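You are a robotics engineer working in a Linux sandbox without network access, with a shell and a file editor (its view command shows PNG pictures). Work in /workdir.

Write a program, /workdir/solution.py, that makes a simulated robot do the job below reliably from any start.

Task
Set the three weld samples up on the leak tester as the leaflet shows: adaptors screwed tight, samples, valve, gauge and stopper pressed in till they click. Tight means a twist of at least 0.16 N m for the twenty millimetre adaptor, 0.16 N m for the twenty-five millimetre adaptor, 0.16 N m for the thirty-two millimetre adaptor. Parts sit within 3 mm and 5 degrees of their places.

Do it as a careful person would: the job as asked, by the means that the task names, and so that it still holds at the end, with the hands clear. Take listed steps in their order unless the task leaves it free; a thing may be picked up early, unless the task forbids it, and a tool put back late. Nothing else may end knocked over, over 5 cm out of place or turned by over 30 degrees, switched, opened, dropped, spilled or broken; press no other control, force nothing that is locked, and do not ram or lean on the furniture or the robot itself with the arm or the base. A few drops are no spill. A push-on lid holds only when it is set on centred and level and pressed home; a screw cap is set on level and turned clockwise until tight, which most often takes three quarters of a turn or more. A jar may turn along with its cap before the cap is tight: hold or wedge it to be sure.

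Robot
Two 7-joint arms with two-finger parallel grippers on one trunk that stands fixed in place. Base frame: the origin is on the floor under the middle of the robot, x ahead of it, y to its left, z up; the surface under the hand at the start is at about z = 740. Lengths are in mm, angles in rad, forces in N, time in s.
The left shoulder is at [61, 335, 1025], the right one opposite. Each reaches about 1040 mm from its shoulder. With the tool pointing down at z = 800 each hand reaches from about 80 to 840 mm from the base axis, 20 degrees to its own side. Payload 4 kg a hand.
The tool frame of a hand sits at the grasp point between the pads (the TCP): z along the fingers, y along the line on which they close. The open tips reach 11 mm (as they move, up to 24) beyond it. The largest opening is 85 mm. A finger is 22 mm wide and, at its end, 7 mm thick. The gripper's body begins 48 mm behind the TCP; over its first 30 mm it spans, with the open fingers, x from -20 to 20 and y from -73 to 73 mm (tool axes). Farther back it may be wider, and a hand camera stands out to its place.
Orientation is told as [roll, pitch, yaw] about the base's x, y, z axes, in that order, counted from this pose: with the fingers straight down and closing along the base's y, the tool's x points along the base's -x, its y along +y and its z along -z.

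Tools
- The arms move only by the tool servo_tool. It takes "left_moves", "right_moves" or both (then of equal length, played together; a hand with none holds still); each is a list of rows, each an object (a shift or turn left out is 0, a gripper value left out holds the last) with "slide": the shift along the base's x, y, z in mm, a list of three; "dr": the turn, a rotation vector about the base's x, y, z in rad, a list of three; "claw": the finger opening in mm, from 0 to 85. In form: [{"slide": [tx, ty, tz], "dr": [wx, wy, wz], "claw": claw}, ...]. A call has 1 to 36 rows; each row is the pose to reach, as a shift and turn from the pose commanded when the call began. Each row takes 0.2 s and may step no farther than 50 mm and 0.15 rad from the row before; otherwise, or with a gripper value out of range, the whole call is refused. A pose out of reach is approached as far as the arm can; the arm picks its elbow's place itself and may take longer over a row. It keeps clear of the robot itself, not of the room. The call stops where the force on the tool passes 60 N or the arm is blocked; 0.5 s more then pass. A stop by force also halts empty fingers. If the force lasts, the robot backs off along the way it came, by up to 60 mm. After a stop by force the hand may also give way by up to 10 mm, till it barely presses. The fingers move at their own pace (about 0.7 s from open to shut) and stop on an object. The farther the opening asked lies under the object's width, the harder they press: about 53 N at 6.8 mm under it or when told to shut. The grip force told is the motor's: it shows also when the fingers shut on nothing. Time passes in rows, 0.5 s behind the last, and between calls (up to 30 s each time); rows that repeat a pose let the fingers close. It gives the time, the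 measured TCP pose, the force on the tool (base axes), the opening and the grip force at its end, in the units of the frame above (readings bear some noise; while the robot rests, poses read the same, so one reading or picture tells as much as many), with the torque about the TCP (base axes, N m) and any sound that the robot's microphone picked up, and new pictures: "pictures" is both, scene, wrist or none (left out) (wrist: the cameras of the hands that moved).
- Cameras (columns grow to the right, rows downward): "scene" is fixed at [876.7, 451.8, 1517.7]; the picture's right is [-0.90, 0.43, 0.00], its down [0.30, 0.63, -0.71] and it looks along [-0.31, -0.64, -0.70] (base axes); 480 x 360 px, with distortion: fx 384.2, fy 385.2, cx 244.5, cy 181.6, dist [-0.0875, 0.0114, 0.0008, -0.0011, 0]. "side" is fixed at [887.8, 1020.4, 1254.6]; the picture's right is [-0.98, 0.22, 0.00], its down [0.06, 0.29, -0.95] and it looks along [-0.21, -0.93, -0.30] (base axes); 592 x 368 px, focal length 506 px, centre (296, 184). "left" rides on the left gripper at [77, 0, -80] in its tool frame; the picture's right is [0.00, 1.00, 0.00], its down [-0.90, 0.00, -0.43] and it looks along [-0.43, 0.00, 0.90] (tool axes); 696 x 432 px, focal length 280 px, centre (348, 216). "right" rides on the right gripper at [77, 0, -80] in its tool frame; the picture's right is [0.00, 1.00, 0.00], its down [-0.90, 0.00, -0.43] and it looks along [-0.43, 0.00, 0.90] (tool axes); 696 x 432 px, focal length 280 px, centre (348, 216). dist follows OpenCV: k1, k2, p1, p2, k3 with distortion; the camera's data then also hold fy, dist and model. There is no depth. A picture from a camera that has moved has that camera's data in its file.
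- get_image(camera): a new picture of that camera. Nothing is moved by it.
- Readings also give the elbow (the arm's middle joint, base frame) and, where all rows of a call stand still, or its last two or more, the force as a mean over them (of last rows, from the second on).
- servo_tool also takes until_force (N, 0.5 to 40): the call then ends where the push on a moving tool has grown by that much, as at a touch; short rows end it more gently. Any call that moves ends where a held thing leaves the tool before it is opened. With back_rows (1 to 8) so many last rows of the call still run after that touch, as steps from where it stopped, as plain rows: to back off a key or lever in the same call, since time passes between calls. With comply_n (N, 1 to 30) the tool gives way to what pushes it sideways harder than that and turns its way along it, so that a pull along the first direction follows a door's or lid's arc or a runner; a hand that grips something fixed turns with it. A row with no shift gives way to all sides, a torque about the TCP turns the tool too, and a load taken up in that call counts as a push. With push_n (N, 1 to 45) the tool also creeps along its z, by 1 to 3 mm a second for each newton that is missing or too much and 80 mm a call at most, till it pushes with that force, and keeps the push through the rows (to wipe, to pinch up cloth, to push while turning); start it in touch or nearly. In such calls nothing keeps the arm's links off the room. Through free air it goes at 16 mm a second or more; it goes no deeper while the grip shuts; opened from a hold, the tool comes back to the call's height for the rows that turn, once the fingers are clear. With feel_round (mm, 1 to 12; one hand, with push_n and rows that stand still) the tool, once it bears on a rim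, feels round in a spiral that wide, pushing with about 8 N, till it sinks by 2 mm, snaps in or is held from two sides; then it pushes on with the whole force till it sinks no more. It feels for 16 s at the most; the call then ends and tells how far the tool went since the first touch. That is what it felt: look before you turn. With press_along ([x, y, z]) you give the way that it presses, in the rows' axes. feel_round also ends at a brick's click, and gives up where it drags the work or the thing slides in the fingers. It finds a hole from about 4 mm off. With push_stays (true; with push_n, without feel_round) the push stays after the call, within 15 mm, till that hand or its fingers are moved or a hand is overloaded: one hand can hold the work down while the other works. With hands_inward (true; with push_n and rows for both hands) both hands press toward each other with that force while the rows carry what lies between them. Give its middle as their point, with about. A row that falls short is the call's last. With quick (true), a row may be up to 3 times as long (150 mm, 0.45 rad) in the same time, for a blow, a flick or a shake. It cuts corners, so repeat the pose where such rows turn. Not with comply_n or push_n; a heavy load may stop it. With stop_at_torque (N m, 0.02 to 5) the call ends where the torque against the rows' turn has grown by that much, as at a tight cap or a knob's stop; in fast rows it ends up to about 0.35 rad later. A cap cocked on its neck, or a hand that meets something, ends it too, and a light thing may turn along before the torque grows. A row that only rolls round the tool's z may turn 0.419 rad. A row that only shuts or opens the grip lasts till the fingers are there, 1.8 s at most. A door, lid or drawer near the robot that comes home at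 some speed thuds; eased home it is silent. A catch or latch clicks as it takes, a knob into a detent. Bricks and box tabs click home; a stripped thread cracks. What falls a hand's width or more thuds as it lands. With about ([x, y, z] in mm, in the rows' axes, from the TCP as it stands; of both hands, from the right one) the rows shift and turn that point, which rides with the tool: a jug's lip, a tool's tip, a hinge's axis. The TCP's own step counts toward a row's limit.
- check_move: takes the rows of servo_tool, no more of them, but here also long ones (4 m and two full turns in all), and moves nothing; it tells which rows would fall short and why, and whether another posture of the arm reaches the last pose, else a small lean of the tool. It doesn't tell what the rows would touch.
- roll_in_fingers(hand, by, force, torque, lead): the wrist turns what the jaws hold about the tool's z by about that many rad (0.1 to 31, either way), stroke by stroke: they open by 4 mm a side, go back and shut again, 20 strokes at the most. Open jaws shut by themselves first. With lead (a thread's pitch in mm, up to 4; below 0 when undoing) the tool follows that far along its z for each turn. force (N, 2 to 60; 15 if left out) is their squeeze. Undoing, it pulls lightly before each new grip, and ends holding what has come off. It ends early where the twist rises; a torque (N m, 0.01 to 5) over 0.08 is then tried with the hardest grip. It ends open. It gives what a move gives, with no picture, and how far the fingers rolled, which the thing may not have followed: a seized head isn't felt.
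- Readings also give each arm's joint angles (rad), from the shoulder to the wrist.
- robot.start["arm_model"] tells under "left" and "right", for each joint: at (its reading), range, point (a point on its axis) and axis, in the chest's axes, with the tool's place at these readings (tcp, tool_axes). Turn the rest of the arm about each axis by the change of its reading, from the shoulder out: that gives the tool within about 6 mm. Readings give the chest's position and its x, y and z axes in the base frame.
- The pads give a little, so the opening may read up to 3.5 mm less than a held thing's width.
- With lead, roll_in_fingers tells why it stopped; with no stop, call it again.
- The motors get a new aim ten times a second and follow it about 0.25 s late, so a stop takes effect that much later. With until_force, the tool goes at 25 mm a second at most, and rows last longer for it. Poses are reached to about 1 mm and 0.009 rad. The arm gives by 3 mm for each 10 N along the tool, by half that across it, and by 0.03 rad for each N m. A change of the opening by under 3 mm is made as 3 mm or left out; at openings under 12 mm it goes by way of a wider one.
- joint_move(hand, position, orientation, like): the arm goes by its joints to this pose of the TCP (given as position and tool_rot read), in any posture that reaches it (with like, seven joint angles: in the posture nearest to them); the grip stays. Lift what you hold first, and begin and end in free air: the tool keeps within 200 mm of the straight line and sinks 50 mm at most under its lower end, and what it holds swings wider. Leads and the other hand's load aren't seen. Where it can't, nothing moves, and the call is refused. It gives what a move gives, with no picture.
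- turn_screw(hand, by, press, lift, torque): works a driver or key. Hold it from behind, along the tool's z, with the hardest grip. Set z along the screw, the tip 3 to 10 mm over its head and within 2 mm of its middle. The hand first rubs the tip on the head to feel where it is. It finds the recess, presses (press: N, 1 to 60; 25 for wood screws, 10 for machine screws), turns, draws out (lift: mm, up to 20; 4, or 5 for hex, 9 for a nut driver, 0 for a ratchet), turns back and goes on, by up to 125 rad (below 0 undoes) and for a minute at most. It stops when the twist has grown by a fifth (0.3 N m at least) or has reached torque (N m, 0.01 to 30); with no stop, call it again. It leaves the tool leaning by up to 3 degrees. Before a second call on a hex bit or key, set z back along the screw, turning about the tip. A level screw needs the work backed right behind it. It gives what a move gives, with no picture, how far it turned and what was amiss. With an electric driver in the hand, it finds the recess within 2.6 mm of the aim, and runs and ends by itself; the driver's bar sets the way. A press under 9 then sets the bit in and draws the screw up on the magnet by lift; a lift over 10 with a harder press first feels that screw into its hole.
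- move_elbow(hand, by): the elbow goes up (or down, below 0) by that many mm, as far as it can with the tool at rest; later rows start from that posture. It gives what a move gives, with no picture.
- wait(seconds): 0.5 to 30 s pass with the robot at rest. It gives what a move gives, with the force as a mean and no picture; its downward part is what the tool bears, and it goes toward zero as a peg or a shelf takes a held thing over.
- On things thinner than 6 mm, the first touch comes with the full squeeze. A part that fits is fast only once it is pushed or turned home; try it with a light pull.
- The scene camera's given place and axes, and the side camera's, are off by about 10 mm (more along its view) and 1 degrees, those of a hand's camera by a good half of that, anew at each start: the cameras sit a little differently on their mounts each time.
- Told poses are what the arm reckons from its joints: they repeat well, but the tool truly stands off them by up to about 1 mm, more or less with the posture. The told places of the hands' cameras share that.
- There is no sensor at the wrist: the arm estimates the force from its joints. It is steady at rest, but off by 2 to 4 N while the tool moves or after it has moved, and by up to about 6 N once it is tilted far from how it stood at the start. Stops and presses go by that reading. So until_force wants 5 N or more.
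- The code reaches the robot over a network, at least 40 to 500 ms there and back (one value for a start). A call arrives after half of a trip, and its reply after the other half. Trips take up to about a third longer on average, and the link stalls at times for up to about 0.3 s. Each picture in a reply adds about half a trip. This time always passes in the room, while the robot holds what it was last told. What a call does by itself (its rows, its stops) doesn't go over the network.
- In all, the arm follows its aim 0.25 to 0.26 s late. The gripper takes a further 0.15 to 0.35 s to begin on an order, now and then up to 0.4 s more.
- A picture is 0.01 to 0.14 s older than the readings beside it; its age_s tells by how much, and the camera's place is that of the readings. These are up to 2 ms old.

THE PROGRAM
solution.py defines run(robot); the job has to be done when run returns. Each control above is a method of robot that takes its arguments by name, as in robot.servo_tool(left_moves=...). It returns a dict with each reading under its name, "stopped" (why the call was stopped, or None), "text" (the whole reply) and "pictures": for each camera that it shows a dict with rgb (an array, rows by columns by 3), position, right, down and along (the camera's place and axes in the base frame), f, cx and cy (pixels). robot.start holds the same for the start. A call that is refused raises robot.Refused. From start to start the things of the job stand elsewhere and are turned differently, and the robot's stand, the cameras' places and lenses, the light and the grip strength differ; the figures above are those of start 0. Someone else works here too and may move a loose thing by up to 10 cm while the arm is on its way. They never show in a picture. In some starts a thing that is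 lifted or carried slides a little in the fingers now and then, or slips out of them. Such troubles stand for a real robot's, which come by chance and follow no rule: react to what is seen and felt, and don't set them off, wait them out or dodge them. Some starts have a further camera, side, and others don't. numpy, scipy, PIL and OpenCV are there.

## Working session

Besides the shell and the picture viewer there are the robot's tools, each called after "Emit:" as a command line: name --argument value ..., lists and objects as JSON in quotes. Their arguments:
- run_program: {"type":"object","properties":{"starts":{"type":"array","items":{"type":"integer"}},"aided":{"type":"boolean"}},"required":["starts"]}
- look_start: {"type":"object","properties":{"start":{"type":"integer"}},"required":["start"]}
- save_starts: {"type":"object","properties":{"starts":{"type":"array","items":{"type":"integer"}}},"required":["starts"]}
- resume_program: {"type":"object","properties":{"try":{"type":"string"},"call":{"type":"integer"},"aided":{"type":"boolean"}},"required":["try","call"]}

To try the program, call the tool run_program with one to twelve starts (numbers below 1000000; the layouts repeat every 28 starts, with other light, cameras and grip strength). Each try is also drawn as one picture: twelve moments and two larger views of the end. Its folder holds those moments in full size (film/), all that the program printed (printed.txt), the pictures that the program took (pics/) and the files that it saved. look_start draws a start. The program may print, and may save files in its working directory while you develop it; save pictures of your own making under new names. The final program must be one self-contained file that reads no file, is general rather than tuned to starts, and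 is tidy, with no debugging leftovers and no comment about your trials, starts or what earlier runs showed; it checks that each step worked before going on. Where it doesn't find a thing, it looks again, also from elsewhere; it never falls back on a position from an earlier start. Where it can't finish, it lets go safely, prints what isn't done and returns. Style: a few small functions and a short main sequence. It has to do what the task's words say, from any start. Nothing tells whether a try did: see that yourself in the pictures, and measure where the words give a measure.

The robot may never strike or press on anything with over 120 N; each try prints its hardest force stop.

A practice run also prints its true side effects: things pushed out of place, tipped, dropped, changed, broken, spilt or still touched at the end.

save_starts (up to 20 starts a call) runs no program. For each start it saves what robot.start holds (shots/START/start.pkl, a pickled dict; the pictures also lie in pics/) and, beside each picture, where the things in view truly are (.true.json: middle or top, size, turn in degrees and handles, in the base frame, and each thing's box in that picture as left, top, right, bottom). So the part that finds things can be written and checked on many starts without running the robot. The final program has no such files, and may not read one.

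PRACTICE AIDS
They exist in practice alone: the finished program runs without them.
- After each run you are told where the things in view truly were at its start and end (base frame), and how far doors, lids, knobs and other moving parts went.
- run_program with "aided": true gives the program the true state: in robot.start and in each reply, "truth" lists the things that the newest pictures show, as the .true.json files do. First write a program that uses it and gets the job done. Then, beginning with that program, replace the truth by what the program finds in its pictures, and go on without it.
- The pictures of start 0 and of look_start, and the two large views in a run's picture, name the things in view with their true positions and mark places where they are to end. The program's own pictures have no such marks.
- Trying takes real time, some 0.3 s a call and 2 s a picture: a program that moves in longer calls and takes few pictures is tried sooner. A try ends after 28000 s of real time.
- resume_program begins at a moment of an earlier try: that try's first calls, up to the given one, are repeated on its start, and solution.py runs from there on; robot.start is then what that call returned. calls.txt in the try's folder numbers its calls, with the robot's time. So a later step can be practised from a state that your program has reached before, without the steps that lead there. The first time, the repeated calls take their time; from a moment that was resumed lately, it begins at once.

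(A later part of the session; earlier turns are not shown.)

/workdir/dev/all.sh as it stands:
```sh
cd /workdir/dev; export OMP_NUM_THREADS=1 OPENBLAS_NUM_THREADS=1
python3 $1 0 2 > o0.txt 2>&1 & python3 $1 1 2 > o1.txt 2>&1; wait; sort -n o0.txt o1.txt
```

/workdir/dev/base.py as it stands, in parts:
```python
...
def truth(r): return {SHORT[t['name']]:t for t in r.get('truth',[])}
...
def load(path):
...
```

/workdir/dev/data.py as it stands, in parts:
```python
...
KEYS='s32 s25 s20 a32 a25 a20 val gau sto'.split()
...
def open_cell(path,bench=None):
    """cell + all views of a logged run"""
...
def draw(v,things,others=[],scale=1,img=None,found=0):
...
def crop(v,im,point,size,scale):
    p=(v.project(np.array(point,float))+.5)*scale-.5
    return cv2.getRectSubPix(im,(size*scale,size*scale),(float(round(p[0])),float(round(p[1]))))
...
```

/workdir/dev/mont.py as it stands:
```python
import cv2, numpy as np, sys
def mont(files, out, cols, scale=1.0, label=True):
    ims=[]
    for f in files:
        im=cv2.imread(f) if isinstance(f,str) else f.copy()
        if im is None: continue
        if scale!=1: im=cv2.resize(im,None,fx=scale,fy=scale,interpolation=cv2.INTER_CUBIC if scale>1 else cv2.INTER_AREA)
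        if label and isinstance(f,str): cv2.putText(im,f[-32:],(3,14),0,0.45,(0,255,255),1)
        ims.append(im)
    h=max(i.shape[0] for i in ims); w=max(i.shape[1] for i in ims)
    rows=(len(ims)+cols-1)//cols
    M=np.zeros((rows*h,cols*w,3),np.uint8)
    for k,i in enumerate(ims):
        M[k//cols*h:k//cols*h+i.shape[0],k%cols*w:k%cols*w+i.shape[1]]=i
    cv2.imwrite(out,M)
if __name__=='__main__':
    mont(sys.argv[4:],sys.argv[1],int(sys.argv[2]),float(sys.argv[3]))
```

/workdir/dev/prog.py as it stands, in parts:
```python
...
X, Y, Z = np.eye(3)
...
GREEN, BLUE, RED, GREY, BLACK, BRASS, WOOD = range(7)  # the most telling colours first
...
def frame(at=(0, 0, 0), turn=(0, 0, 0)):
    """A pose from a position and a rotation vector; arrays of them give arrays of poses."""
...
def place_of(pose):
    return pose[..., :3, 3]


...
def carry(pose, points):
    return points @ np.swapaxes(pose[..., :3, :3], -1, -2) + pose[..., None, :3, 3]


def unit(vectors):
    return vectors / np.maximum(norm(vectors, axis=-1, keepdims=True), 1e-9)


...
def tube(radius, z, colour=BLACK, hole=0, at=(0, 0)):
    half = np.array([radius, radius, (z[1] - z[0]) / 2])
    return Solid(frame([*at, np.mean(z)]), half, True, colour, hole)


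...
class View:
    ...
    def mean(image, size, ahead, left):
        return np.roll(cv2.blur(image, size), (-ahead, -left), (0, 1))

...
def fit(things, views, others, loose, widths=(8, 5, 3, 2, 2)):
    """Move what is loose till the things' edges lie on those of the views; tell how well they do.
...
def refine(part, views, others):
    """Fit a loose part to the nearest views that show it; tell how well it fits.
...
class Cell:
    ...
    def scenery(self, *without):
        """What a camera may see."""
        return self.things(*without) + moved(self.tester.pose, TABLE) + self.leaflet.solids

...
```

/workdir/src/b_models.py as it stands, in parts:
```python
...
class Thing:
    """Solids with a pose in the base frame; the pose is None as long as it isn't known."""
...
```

```bash
cd /workdir/dev && cat > joints.py <<'E'
from data import *
L=load(sys.argv[1]+'/log.pkl'); lo,hi,st=(int(x) for x in sys.argv[2:5])
for k,(n,kw,r) in enumerate(L):
    h='left' if 'left_moves' in kw or kw.get('hand')=='left' else 'right'
    if lo<=k<=hi and (k-lo)%st==0: print(k,r['t'],n[:5],len(kw.get(h+'_moves',[])),h[0],r.get(h+'_position'),np.array(r.get(h+'_tool_rot')),np.array(r[h+'_joint angles']),r[h+'_elbow'][2],r.get(h+'_force'),(r['stopped'] or '')[17:60])
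E
python3 joints.py ../runs/016_start12 96 180 4;python3 joints.py ../runs/016_start12 167 180 1; python3 joints.py ../runs/016_start18 17 40 1; python3 joints.py ../runs/016_start8 240 260 1
```

```text
96 272.6 servo 1 r [733.2, -7.4, 810.6] [-0.01  0.18 -1.77] [ 0.34  1.3  -0.28  0.36  0.12  1.39  0.96] 1138.9 [-0.8, 2.5, -0.2] 
100 283.4 servo 1 r [732.2, -8.2, 806.9] [ 0.    0.18 -1.76] [ 0.33  1.28 -0.29  0.43  0.13  1.34  0.96] 1148.0 [-0.8, 1.2, -1.0] 
104 293.1 servo 1 r [732.4, -7.6, 807.4] [-0.    0.18 -1.76] [ 0.33  1.29 -0.29  0.41  0.13  1.36  0.96] 1144.1 [-3.6, -0.7, -0.6] 
108 303.6 servo 1 r [732.1, -8.9, 806.8] [-0.01  0.18 -1.76] [ 0.33  1.29 -0.29  0.41  0.13  1.36  0.96] 1143.9 [-7.9, -2.2, 1.3] 
112 313.5 servo 1 r [732.6, -7.3, 806.2] [-0.01  0.19 -1.76] [ 0.33  1.29 -0.3   0.4   0.12  1.36  0.97] 1141.0 [-9.0, 0.1, 3.0] 
116 323.1 servo 1 r [732.7, -7.5, 805.5] [-0.01  0.2  -1.75] [ 0.32  1.29 -0.32  0.4   0.14  1.36  0.97] 1140.9 [-10.8, -0.6, 3.6] 
120 332.8 servo 1 r [732.5, -8.0, 803.7] [-0.01  0.19 -1.75] [ 0.32  1.29 -0.32  0.41  0.15  1.35  0.97] 1141.1 [-11.6, -1.0, 1.5] 
124 343.1 servo 1 r [732.6, -7.6, 805.8] [-0.01  0.2  -1.75] [ 0.32  1.29 -0.34  0.41  0.16  1.35  0.97] 1142.0 [-13.9, -0.8, 2.0] 
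128 353.0 servo 1 r [732.6, -8.0, 802.8] [-0.01  0.19 -1.75] [ 0.32  1.31 -0.34  0.39  0.16  1.36  0.98] 1137.0 [-13.6, -0.7, 1.7] 
132 362.7 servo 1 r [732.7, -7.6, 806.3] [-0.01  0.2  -1.75] [ 0.32  1.3  -0.35  0.39  0.17  1.36  0.97] 1139.1 [-12.3, -1.6, 2.7] 
136 372.8 servo 1 r [732.6, -7.8, 803.4] [-0.01  0.2  -1.75] [ 0.31  1.29 -0.36  0.42  0.18  1.34  0.97] 1141.2 [-11.1, 1.6, 2.8] 
140 382.6 servo 1 r [732.5, -7.6, 806.1] [-0.01  0.2  -1.75] [ 0.31  1.3  -0.36  0.4   0.18  1.36  0.97] 1139.9 [-11.3, 1.7, 1.8] 
144 392.8 servo 1 r [732.2, -8.5, 802.3] [-0.01  0.19 -1.75] [ 0.31  1.3  -0.36  0.4   0.18  1.36  0.97] 1138.1 [-16.0, -2.4, 3.6] 
148 402.5 servo 1 r [732.8, -7.7, 807.8] [-0.01  0.2  -1.75] [ 0.31  1.3  -0.37  0.4   0.18  1.36  0.97] 1141.0 [-15.5, -0.4, 4.2] 
152 412.8 servo 1 r [732.8, -7.8, 800.8] [-0.01  0.19 -1.75] [ 0.32  1.31 -0.37  0.39  0.19  1.36  0.96] 1135.0 [-16.0, -1.6, 3.1] 
156 422.5 servo 1 r [732.6, -8.1, 807.0] [-0.01  0.19 -1.75] [ 0.32  1.3  -0.36  0.4   0.19  1.37  0.96] 1140.0 [-14.7, -0.7, 4.0] 
160 433.1 servo 1 r [732.2, -9.0, 802.7] [-0.02  0.2  -1.74] [ 0.31  1.31 -0.37  0.39  0.19  1.36  0.98] 1136.0 [-14.3, 1.4, 4.3] 
164 440.6 servo 1 r [740.3, -8.5, 837.9] [0.02 0.17 2.71] [ 0.51  1.35  0.07  0.13  0.08  1.57 -0.93] 1116.0 [-0.1, -0.2, -1.5] 
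168 445.5 servo 1 r [738.2, -10.2, 872.9] [0.01 0.18 2.71] [ 0.5   1.34  0.11  0.04  0.04  1.66 -0.91] 1119.0 [0.3, -0.6, -2.0] 
172 454.5 servo 1 r [733.7, -12.2, 918.9] [-0.    0.19  2.71] [ 0.5   1.28  0.21  0.03 -0.06  1.71 -0.9 ] 1143.0 [-0.3, -0.7, -1.3] 
167 443.8 servo 1 r [739.4, -9.3, 862.7] [0.01 0.18 2.71] [ 0.5   1.37  0.07  0.02  0.08  1.66 -0.91] 1109.9 [0.9, -1.2, -0.9] 
168 445.5 servo 1 r [738.2, -10.2, 872.9] [0.01 0.18 2.71] [ 0.5   1.34  0.11  0.04  0.04  1.66 -0.91] 1119.0 [0.3, -0.6, -2.0] 
169 447.0 servo 1 r [737.2, -10.0, 890.0] [0.   0.18 2.71] [ 0.5   1.32  0.13  0.04  0.02  1.68 -0.91] 1127.8 [0.0, -1.3, -0.1] 
170 451.4 servo 1 r [737.2, -10.0, 889.8] [0.   0.18 2.71] [ 0.5   1.32  0.13  0.04  0.02  1.68 -0.91] 1127.8 [-0.1, -1.3, -0.1] 
171 452.8 servo 1 r [735.5, -10.7, 902.6] [0.   0.18 2.71] [ 0.5   1.3   0.15  0.04  0.    1.69 -0.91] 1136.0 [0.6, -1.1, -0.5] 
172 454.5 servo 1 r [733.7, -12.2, 918.9] [-0.    0.19  2.71] [ 0.5   1.28  0.21  0.03 -0.06  1.71 -0.9 ] 1143.0 [-0.3, -0.7, -1.3] 
173 458.8 servo 1 r [733.7, -12.2, 918.9] [-0.    0.19  2.71] [ 0.5   1.28  0.21  0.03 -0.06  1.71 -0.9 ] 1143.0 [-0.1, -0.8, -1.5] 
174 460.1 servo 1 r [732.6, -13.1, 930.2] [-0.01  0.19  2.71] [ 0.5   1.27  0.22  0.03 -0.07  1.72 -0.9 ] 1150.3 [0.0, -1.7, -0.7] 
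175 462.4 servo 1 r [730.7, -14.0, 945.7] [-0.01  0.2   2.71] [ 0.51  1.24  0.29  0.03 -0.13  1.74 -0.9 ] 1158.1 [0.8, -0.4, -0.8] 
17 46.3 servo 1 l [574.7, 73.1, 1056.2] [ 0.04  0.41 -2.02] [ 0.89  0.7   0.49  0.95  0.11  1.54 -1.62] 1346.1 [0.6, 1.6, -1.3] 
18 63.1 servo 20 l [764.6, -5.8, 830.1] [-0.01  0.28  2.3 ] [ 0.36  1.2  -0.16  0.54  0.04  1.15  0.43] 1177.0 [0.4, 0.4, 0.2] 
19 64.1 servo 1 l [764.6, -5.9, 830.4] [-0.01  0.28  2.3 ] [ 0.36  1.2  -0.16  0.54  0.04  1.15  0.43] 1177.0 [0.2, 0.4, 0.3] 
20 65.6 servo 1 l [763.6, -5.8, 804.5] [0.   0.19 2.31] [ 0.4   1.37 -0.13  0.2   0.05  1.4   0.41] 1108.1 [-0.1, 3.1, -0.3] 
21 67.8 servo 1 l [762.8, -5.7, 767.5] [0.   0.19 2.3 ] [ 0.4   1.39 -0.13  0.28  0.05  1.3   0.42] 1102.0 [-0.2, 1.4, 0.1] 
22 69.9 servo 1 l [763.4, -6.3, 768.2] [-0.    0.19  2.3 ] [ 0.4   1.4  -0.13  0.27  0.05  1.31  0.42] 1100.1 [0.2, 1.4, -0.1] 
23 71.3 servo 1 l [763.4, -6.3, 768.2] [-0.    0.19  2.3 ] [ 0.4   1.4  -0.13  0.27  0.05  1.31  0.42] 1100.1 [0.0, 1.1, -0.2] 
24 73.4 servo 1 l [763.3, -6.2, 802.1] [0.   0.19 2.3 ] [ 0.4   1.38 -0.13  0.2   0.05  1.4   0.42] 1106.1 [1.1, 0.2, -1.3] 
25 74.3 servo 1 l [762.4, -6.4, 827.6] [0.   0.19 2.3 ] [ 0.41  1.38 -0.13  0.11  0.05  1.48  0.42] 1105.1 [-0.1, 0.6, -1.4] 
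26 80.1 servo 1 l [762.6, -6.2, 828.0] [-0.    0.19  2.3 ] [ 0.41  1.38 -0.13  0.11  0.05  1.48  0.42] 1105.1 [0.4, 0.4, -0.8] 
27 82.6 servo 1 l [761.0, -5.1, 862.9] [-0.01  0.2   2.3 ] [ 0.41  1.37 -0.06  0.02 -0.02  1.57  0.42] 1109.9 [-1.3, 1.9, -0.4] 
28 83.5 servo 1 l [760.9, -5.1, 862.8] [-0.01  0.2   2.3 ] [ 0.41  1.37 -0.06  0.02 -0.02  1.57  0.42] 1109.9 [-1.2, 2.0, -0.7] 
29 89.6 servo 1 l [760.9, -5.2, 862.8] [-0.01  0.2   2.3 ] [ 0.41  1.37 -0.06  0.02 -0.02  1.57  0.42] 1109.9 [-1.5, 1.8, -0.7] 
30 91.4 servo 1 l [758.7, -4.5, 885.3] [-0.01  0.2   2.3 ] [ 0.41  1.33 -0.01  0.04 -0.07  1.58  0.42] 1125.0 [0.1, 0.6, -0.6] 
31 93.3 servo 1 l [756.7, -3.8, 901.5] [-0.01  0.21  2.3 ] [ 0.41  1.32  0.02  0.02 -0.09  1.61  0.41] 1131.0 [0.0, 0.6, -0.3] 
240 722.6 servo 13 l [448.9, -56.6, 989.8] [-0.58  0.26  0.51] [-0.13  0.58 -0.99  1.76  0.1   0.56  1.83] 1378.8 [-3.0, 2.6, -2.3] 
241 726.0 servo 13 l [633.0, 55.9, 951.7] [-1.38  1.57  0.19] [-0.58  1.57 -1.29  1.32 -0.31  0.87  1.94] 1031.1 [-3.2, 4.6, -3.2] 
242 727.0 servo 1 l [633.2, 56.0, 950.7] [-0.83  1.56  0.74] [-0.58  1.57 -1.28  1.32 -0.31  0.87  1.94] 1032.1 [-3.3, 4.6, -3.2] 
243 729.1 servo 1 l [632.5, 56.6, 928.1] [ 2.3   1.57 -2.41] [-0.58  1.61 -1.27  1.31 -0.3   0.88  1.96] 1014.1 [-3.6, 4.5, -0.8] 
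244 732.0 servo 1 l [632.5, 56.6, 928.2] [1.55 1.57 3.12] [-0.58  1.61 -1.27  1.31 -0.3   0.88  1.96] 1015.0 [-3.5, 4.3, -3.8] 
245 734.2 servo 1 l [632.8, 56.5, 961.2] [1.16 1.57 2.74] [-0.58  1.55 -1.29  1.33 -0.32  0.87  1.92] 1038.0 [-2.8, 3.8, -2.4] 
246 735.2 servo 1 l [632.4, 56.3, 986.2] [0.99 1.57 2.56] [-0.59  1.51 -1.31  1.34 -0.33  0.87  1.89] 1056.1 [-1.6, 4.0, -2.8] 
247 736.3 servo 1 l [632.7, 56.3, 985.9] [ 1.61  1.57 -3.1 ] [-0.59  1.51 -1.31  1.34 -0.33  0.87  1.89] 1054.9 [-1.6, 3.9, -2.7] 
248 738.0 servo 1 l [632.7, 56.3, 986.0] [1.55 1.57 3.12] [-0.59  1.51 -1.31  1.34 -0.33  0.87  1.89] 1054.9 [-1.5, 3.9, -2.6] 
249 740.2 servo 1 l [633.1, 56.9, 1021.2] [1.26 1.57 2.84] [-0.59  1.45 -1.33  1.34 -0.35  0.87  1.84] 1080.1 [-2.3, 3.9, -1.2] 
250 741.2 servo 1 l [633.1, 56.8, 1045.7] [0.9  1.57 2.48] [-0.59  1.41 -1.34  1.34 -0.36  0.87  1.81] 1097.0 [-4.2, 3.9, -2.9] 
```

```bash
cd /workdir/dev && grep -h -A2 SETBACK ../runs/016_start8/printed.txt ../runs/016_start25/printed.txt | cut -c1-120; grep -h -B3 SETBACK ../runs/016_start8/printed.txt | cut -c1-150 | head -12; cat > kept.py <<'E'
from data import *
def kept(path):
    K=[]
    with open(path+'/kept.pkl','rb') as f:
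        while True:
            try: K.append(pickle.load(f))
            except EOFError: break
    cell,views,T,L=open_cell(path,K[0][5]); byt={L[v.k][2]['t']:v for v in views}
    for tag,t,side,i,pose,tp,lp,pp,mount in K:
        cell.tester.pose,cell.leaflet.pose=tp,lp
        for p,q in zip(cell.parts,pp): p.pose=q
        v=byt[t]; v.arm.mount.pose=mount; part=cell.parts[i]; part.pose=pose
        tr=v.truth.get(KEYS[i]); v.centre=np.array(tr['centre']) if tr else None; v.t=t; v.path=path
        yield tag,cell,v,part,KEYS[i]
E
cat > t24.py <<'E'
from kept import *
ims=[]
for path in sorted(glob.glob('../runs/016_*')):
    for tag,cell,v,part,k in kept(path):
        if k[0]!='a' or tag!='again': continue
        known=part.pose; q=refine(part,[v],cell.scenery(part))
        print(path[-2:],v.t,k,tag,round(q,2),'known',(carry(known,16*Z[None])[0]-v.centre),'fit',part.middle-v.centre,np.degrees(np.arccos(min(1,part.pose[2,2]))).round(1))
        if norm(part.middle-v.centre)>3 and len(ims)<4:
            im=draw(v,[part],cell.scenery(part),3,found=3); ims.append(crop(v,im,part.middle,130,3))
            part.pose=known; im=draw(v,[part],cell.scenery(part),3,found=16); ims.append(crop(v,im,part.middle,130,3))
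mont(ims,'m.png',4)
E
python3 t24.py
```

```text
175 SETBACK the 25 mm adaptor isn't home
calibrated left 6 0.66
  seen 25 mm adaptor 0.41 [ 0.24 -0.22 -0.73] 0.6
--
387 SETBACK the 32 mm adaptor isn't home
calibrated left 6 0.66
  seen 32 mm adaptor 0.43 [-0.06 -0.44 -0.16] 0.6
--
736 SETBACK the gauge isn't where it was
not done: ['valve', 'gauge', 'stopper']
real 707 cpu 47 14:19:49
--
455 SETBACK the 32 mm adaptor isn't home
calibrated left 6 0.62
  seen 32 mm adaptor 0.48 [ 0.56  0.09 -1.53] 0.4
--
806 SETBACK the gauge isn't where it was
calibrated left 6 0.67
  seen 32 mm sample 0.66 [-0.27  0.87  0.72] 0.5
--
861 SETBACK the 25 mm sample isn't found
not done: ['25 mm sample', '20 mm sample', 'valve', 'gauge', 'stopper']
real 825 cpu 48 14:21:46
   twist 1.15 0.03 
  again 0.37 5.5
  placed [-1.28  2.68 -3.47] 3.3
175 SETBACK the 25 mm adaptor isn't home
--
   twist 0.34 -0.12 
  again 0.38 6.4
  placed [ 2.36 -1.97 -4.17] 3.5
387 SETBACK the 32 mm adaptor isn't home
--
  in hand 0.13 0.16 [-0.64 -0.21 -0.05] -5.2
  lower 729.1 [-0.61 -0.1   2.17] F [-3.6  4.5 -0.8] T 1.27 gap 50.0 50.0  
12 67.4 a25 again 0.37 known [ 1.08 -1.07 -0.  ] fit [ 2.78 -3.46 -4.82] 0.6
12 152.8 a25 again 0.21 known [ 1.39 -1.78 -0.  ] fit [ 0.38 -1.07 -0.6 ] 0.1
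12 161.3 a32 again 0.35 known [ 0.84 -0.88 -0.  ] fit [ 3.16 -2.55 -4.71] 0.3
12 247.1 a32 again 0.22 known [ 0.61 -1.28 -0.  ] fit [-0.14 -0.87  0.09] 0.9
12 254.1 a20 again 0.44 known [ 1.19 -1.   -0.  ] fit [ 2.28 -3.91 -7.45] 3.9
12 442.4 a20 again 0.19 known [ 1.17 -1.28 -1.  ] fit [-0.59 -0.22 -2.68] 1.3
18 64.1 a25 again 0.39 known [-0.95  0.67 -0.01] fit [-3.25  2.76 -6.62] 5.2
25 71.1 a25 again 0.41 known [-0.81 -0.12 -0.01] fit [ 1.32  1.67 -4.7 ] 0.7
25 170.5 a25 again 0.34 known [-0.77 -0.14 -0.01] fit [ 0.02  0.52 -1.5 ] 1.8
25 175.6 a32 again 0.39 known [-0.49 -0.56 -0.01] fit [-2.32  1.29 -6.03] 5.5
25 455.3 a32 again 0.37 known [-1.4   0.21 -0.01] fit [ 1.87 -1.43 -5.56] 5.3
25 527.6 a20 again 0.35 known [-1.02 -0.54 -0.06] fit [ 0.18 -0.33 -0.06] 0.0
25 624.9 a20 again 0.37 known [-0.72 -0.47 -0.06] fit [ 0.56  0.9  -2.99] 3.1
t8 72.5 a25 again 0.39 known [-0.52  1.42 -0.01] fit [-1.24  2.45 -3.59] 3.4
t8 175.4 a25 again 0.38 known [ 0.07  0.99 -0.01] fit [-0.8   2.86 -3.56] 3.3
t8 245.8 a32 again 0.39 known [-0.35  1.87 -0.06] fit [ 0.72  0.97 -0.06] 0.0
t8 386.8 a32 again 0.37 known [ 0.69  1.28 -0.06] fit [ 2.23 -0.16 -4.27] 3.6
t8 458.6 a20 again 0.39 known [-0.37  1.29 -0.08] fit [ 2.8   0.68 -5.05] 0.8
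t8 584.3 a20 again 0.33 known [-0.21  1.81 -0.08] fit [ 0.91  2.65 -2.64] 1.8
```

View /workdir/dev/m.png

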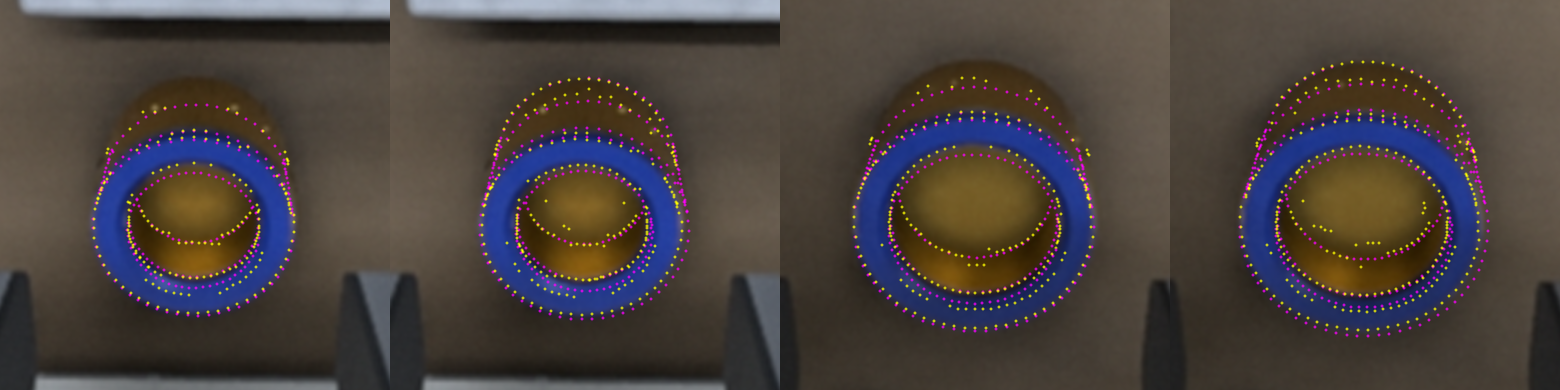

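```bash
cd /workdir/dev && cat > t24.py <<'E'
from kept import *
ims=[]
for path in sorted(glob.glob('../runs/016_start8')):
    for tag,cell,v,part,k in kept(path):
        if tag!='hand' or (k[0]=='a' and k!='a20') or k in [i[0] for i in ims]: continue
        print(k,carry(part.pose,part.length/2*Z[None])[0]-v.centre)
        im=draw(v,[part],cell.scenery(part),2,found=6); ims.append((k,crop(v,im,part.middle,250,2)))
mont([i[1] for i in ims],'m.png',3)
E
python3 t24.py
```

```text
a20 [-1.88 -0.98 -4.54]
s25 [0.52 0.3  1.07]
s32 [ 0.23  0.89 -0.25]
s20 [ 0.81  0.59 -0.76]
gau [0.29 2.   2.1 ]
```

View /workdir/dev/m.png

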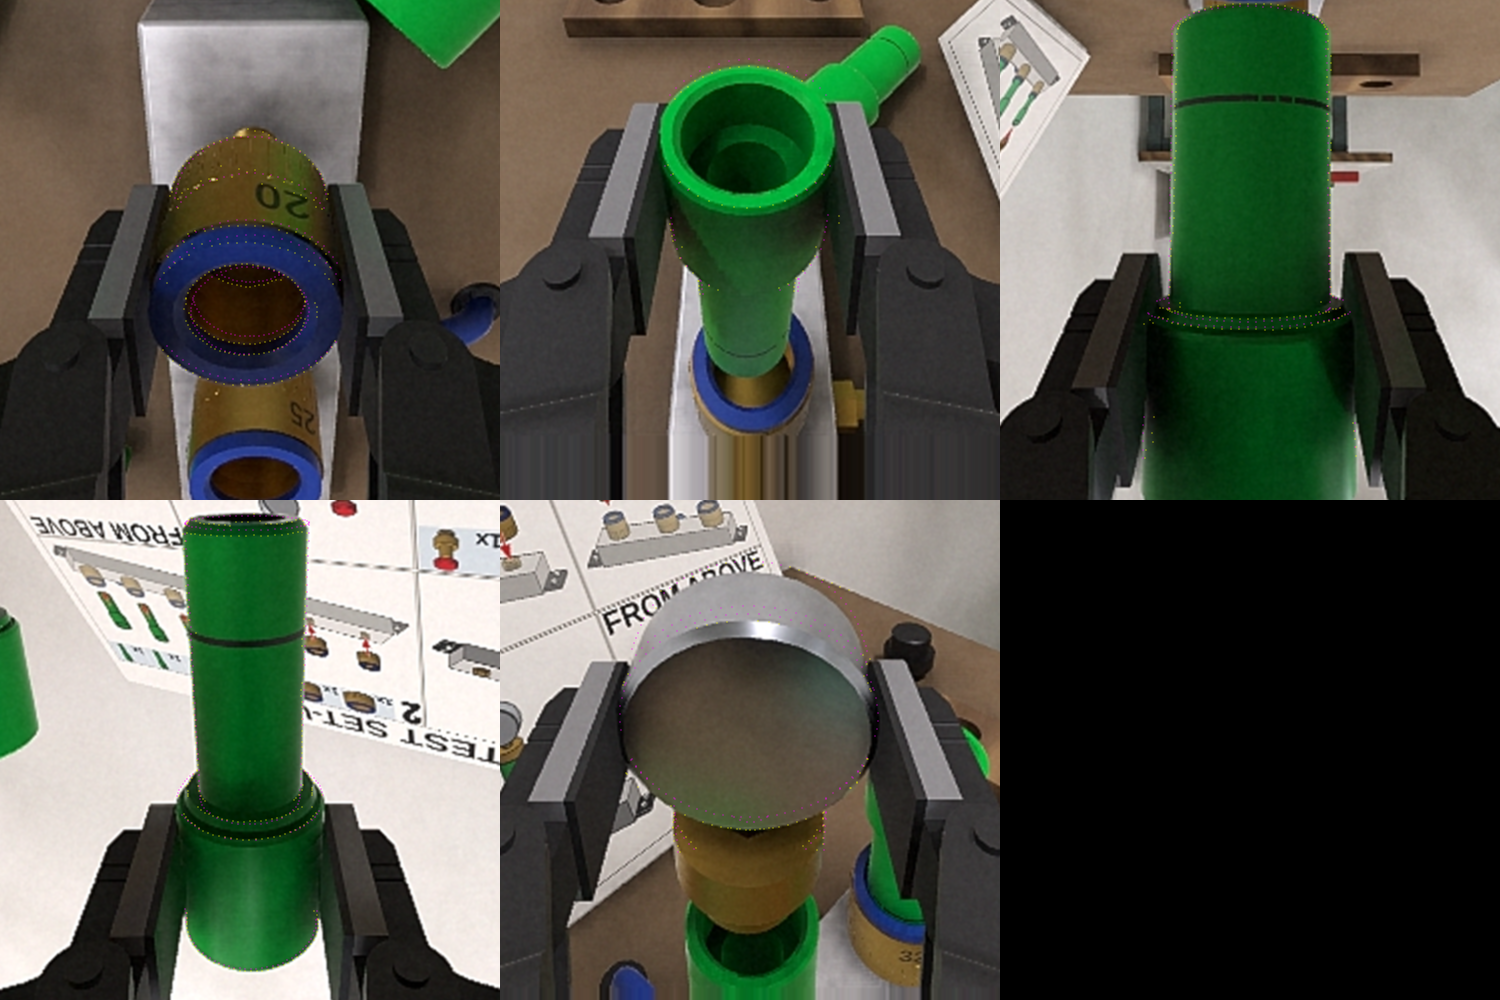

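```bash
cd /workdir/dev && cat > t25.py <<'E'
from kept import *
D=[]
for path in sorted(glob.glob('../runs/016_*')):
    for tag,cell,v,part,k in kept(path):
        if k[0]=='a' and v.truth[k]['tilt']<=1:
            import copy; w=copy.copy(v); w.told=v.pose; w.arm=None
            D.append((w,k,tag,cell.scenery(part),v.centre))
print(len(D))
W={'a32':(32,46),'a25':(25,39),'a20':(20,34)}
def shape(k,a,h,top,b,split):
    bore,w=W[k]
    lower=[tube(w/2-b,(0,14),BRASS),tube(w/2-b,(14,28),BRASS,bore/2+h)] if split else [tube(w/2-b,(0,28),BRASS,bore/2+h)]
    return lower+[tube(w/2-a,(28,top),BLUE,bore/2+h)]
for par in [(0,.3,32,0,1),(0.5,.3,32,0,1),(1,.3,32,0,1),(0.7,1,32,0,1),(0.7,1.5,32,0,1),(0.7,1,32,0,0),(0.7,1,31.5,0,0),(0.7,1,31.5,0.3,0),(0.5,1,31.5,0.3,0),(1,1,32,0.3,0),(1,1.5,32,0.3,0)][int(sys.argv[1])::2]:
    R=[]
    for v,k,tag,others,c in D:
        t=Thing('x',shape(k,*par),frame(c-16*Z)); los=unit(c-place_of(v.pose))
        q=fit([t],[v],others,[(t,frame(c),[4,4,4,.03,.03,0])],(14,9,6,4,3,2))
        e=carry(t.pose,16*Z[None])[0]-c; R.append((tag=='hand',q,e@los,norm(e-(e@los)*los),np.degrees(np.arccos(min(1,t.pose[2,2])))))
    R=np.array(R); print(par,'hover',R[R[:,0]==0].mean(0)[1:],R[R[:,0]==0][:,2].std().round(2),'hand',R[R[:,0]==1].mean(0)[1:],R[R[:,0]==1][:,2].std().round(2))
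E
sh all.sh t25.py
```

```text
(0, 0.3, 32, 0, 1) hover [0.35 4.07 0.96 0.86] 2.57 hand [0.34 0.66 1.35 0.94] 0.76
(0.5, 0.3, 32, 0, 1) hover [0.38 2.36 0.98 0.84] 1.72 hand [0.35 0.37 1.36 0.79] 0.53
(0.5, 1, 31.5, 0.3, 0) hover [0.47 4.36 0.9  0.84] 1.24 hand [0.36 0.87 1.47 0.78] 0.87
(0.7, 1, 31.5, 0, 0) hover [0.42 3.11 0.93 0.68] 1.19 hand [0.36 1.34 1.43 0.86] 0.93
(0.7, 1, 31.5, 0.3, 0) hover [0.43 3.23 0.94 0.76] 1.3 hand [0.35 0.78 1.46 0.75] 0.95
(0.7, 1, 32, 0, 0) hover [0.43 3.15 0.94 0.69] 1.13 hand [0.38 1.31 1.47 1.04] 0.81
(0.7, 1, 32, 0, 1) hover [0.4  3.07 0.94 0.53] 1.2 hand [0.38 1.31 1.47 0.92] 0.81
(0.7, 1.5, 32, 0, 1) hover [0.35 3.92 1.   1.19] 1.24 hand [0.33 2.19 1.5  0.79] 1.12
(1, 0.3, 32, 0, 1) hover [ 0.4  -0.45  0.92  1.08] 0.6 hand [ 0.38 -0.31  1.4   1.98] 0.52
(1, 1, 32, 0.3, 0) hover [0.41 1.58 0.96 0.63] 1.18 hand [0.37 0.46 1.5  0.96] 0.91
(1, 1.5, 32, 0.3, 0) hover [0.34 2.55 1.02 1.08] 1.3 hand [0.32 1.18 1.52 0.83] 1.36
31
31
```

```bash
cd /workdir/dev && sed -i 's/^for par in \[.*\]\[int/for par in [(1,.3,32,0,0),(1,.6,32,0,0),(1,.6,31.5,0,0),(1,.5,31.7,0.2,0),(0.9,.5,32,0.2,0),(1,.6,32,0.3,0),(1.2,.8,32,0.3,0),(1,.3,31.5,0.3,0)][int/' t25.py && sh all.sh t25.py
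```

```text
(0.9, 0.5, 32, 0.2, 0) hover [0.43 0.8  0.93 0.89] 1.08 hand [ 0.39 -0.31  1.47  1.83] 0.65
(1, 0.3, 31.5, 0.3, 0) hover [ 0.42 -0.73  0.91  0.81] 1.0 hand [ 0.39 -1.23  1.41  2.04] 0.77
(1, 0.3, 32, 0, 0) hover [ 0.4  -0.54  0.91  1.36] 0.61 hand [ 0.38 -0.4   1.41  2.43] 0.51
(1, 0.5, 31.7, 0.2, 0) hover [ 0.42 -0.01  0.93  0.81] 0.99 hand [ 0.39 -0.49  1.42  1.77] 0.75
(1, 0.6, 31.5, 0, 0) hover [0.4  0.22 0.9  0.72] 0.52 hand [0.38 0.21 1.39 1.65] 0.79
(1, 0.6, 32, 0, 0) hover [0.41 0.33 0.92 0.91] 0.52 hand [0.4  0.16 1.43 2.03] 0.7
(1, 0.6, 32, 0.3, 0) hover [0.43 0.52 0.94 0.78] 1.06 hand [ 0.39 -0.39  1.47  1.55] 0.73
(1.2, 0.8, 32, 0.3, 0) hover [ 0.39 -0.17  0.95  0.48] 0.77 hand [ 0.38 -0.12  1.49  1.37] 0.89
31
31
```

```bash
cd /workdir/dev && python3 - <<'E'
from data import *
L=load('../runs/016_start8/log.pkl')
for k,(n,kw,r) in enumerate(L):
    if 495<r['t']<580:
        m=kw['left_moves']; print(k,r['t'],len(m),np.array(m[-1].get('slide',0)),m[-1].get('claw'),r['left_position'],r['left_force'],r['left_finger_gap'],truth(r)['a20']['centre'],(r['stopped'] or '')[30:])
E
```

```text
161 495.4 1 0 42.0 [698.1, 104.4, 804.3] [-1.7, -0.1, -1.4] 42.0 [697.0, 102.0, 794.0] 
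162 503.4 35 [ 0.14 -1.1  -0.3 ] None [698.5, 106.0, 803.2] [-0.6, 2.5, -1.3] 42.0 [697.0, 102.0, 794.0] 
163 505.3 1 0 26 [696.7, 103.1, 803.5] [-3.1, 0.2, -0.5] 33.2 [697.0, 102.0, 794.0] 
164 513.3 36 [ 1.04  1.92 -1.1 ] None [696.8, 102.9, 802.0] [-1.6, -3.3, 1.7] 33.2 [697.0, 102.0, 793.0] 
165 515.2 1 0 42.0 [696.9, 102.9, 802.0] [1.4, 1.5, 1.7] 42.8 [697.0, 102.0, 793.0] 
166 523.4 36 [1.33 0.39 0.4 ] None [699.6, 106.9, 803.2] [-3.4, -0.3, 0.8] 42.8 [697.0, 102.0, 793.0] 
167 525.4 1 0 26 [697.7, 102.5, 804.3] [-6.8, -4.6, 2.3] 33.6 [697.0, 102.0, 793.0] 
168 534.3 36 [ 0.04  2.52 -3.03] None [697.6, 103.8, 802.8] [-4.5, -6.7, 2.1] 33.6 [697.0, 102.0, 792.0] 
169 536.6 1 0 42.0 [697.6, 103.8, 802.8] [0.7, 1.1, -2.2] 42.0 [697.0, 102.0, 792.0] 
170 544.7 36 [ 0.64 -0.5  -1.53] None [698.9, 106.9, 798.1] [-5.2, 0.4, -0.9] 42.4 [697.0, 102.0, 792.0] 
171 546.6 1 0 26 [697.2, 103.0, 799.0] [-8.1, -3.0, 0.5] 33.6 [697.0, 102.0, 792.0] 
172 554.7 36 [0.54 2.02 2.27] None [697.4, 103.4, 797.8] [-3.6, -8.0, -4.9] 33.6 [697.0, 102.0, 791.0] 
173 556.5 1 0 42.0 [697.5, 103.3, 797.9] [-0.6, 0.8, -1.1] 42.0 [697.0, 102.0, 791.0] 
174 564.6 36 [ 0.74 -0.    3.37] None [698.9, 107.3, 803.1] [-6.8, -3.6, 0.4] 42.8 [697.0, 102.0, 792.0] 
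175 566.7 1 0 26 [697.0, 103.1, 804.3] [-9.6, -8.4, 0.1] 33.6 [697.0, 102.0, 792.0] 
176 576.5 36 [ 0.74  1.92 -3.03] None [697.5, 103.5, 802.5] [0.1, 2.4, 0.3] 33.6 [697.0, 102.0, 790.0]  the torque grew by the amount asked; the commanded pose is now the measured one
177 577.5 1 [-0.02 -0.04  0.  ] None [697.6, 103.5, 802.5] [0.4, 1.9, -0.4] 33.6 [697.0, 102.0, 790.0] 
178 579.0 1 0 42.0 [697.6, 103.5, 802.6] [0.7, 1.9, -0.6] 42.8 [697.0, 102.0, 790.0] 
```

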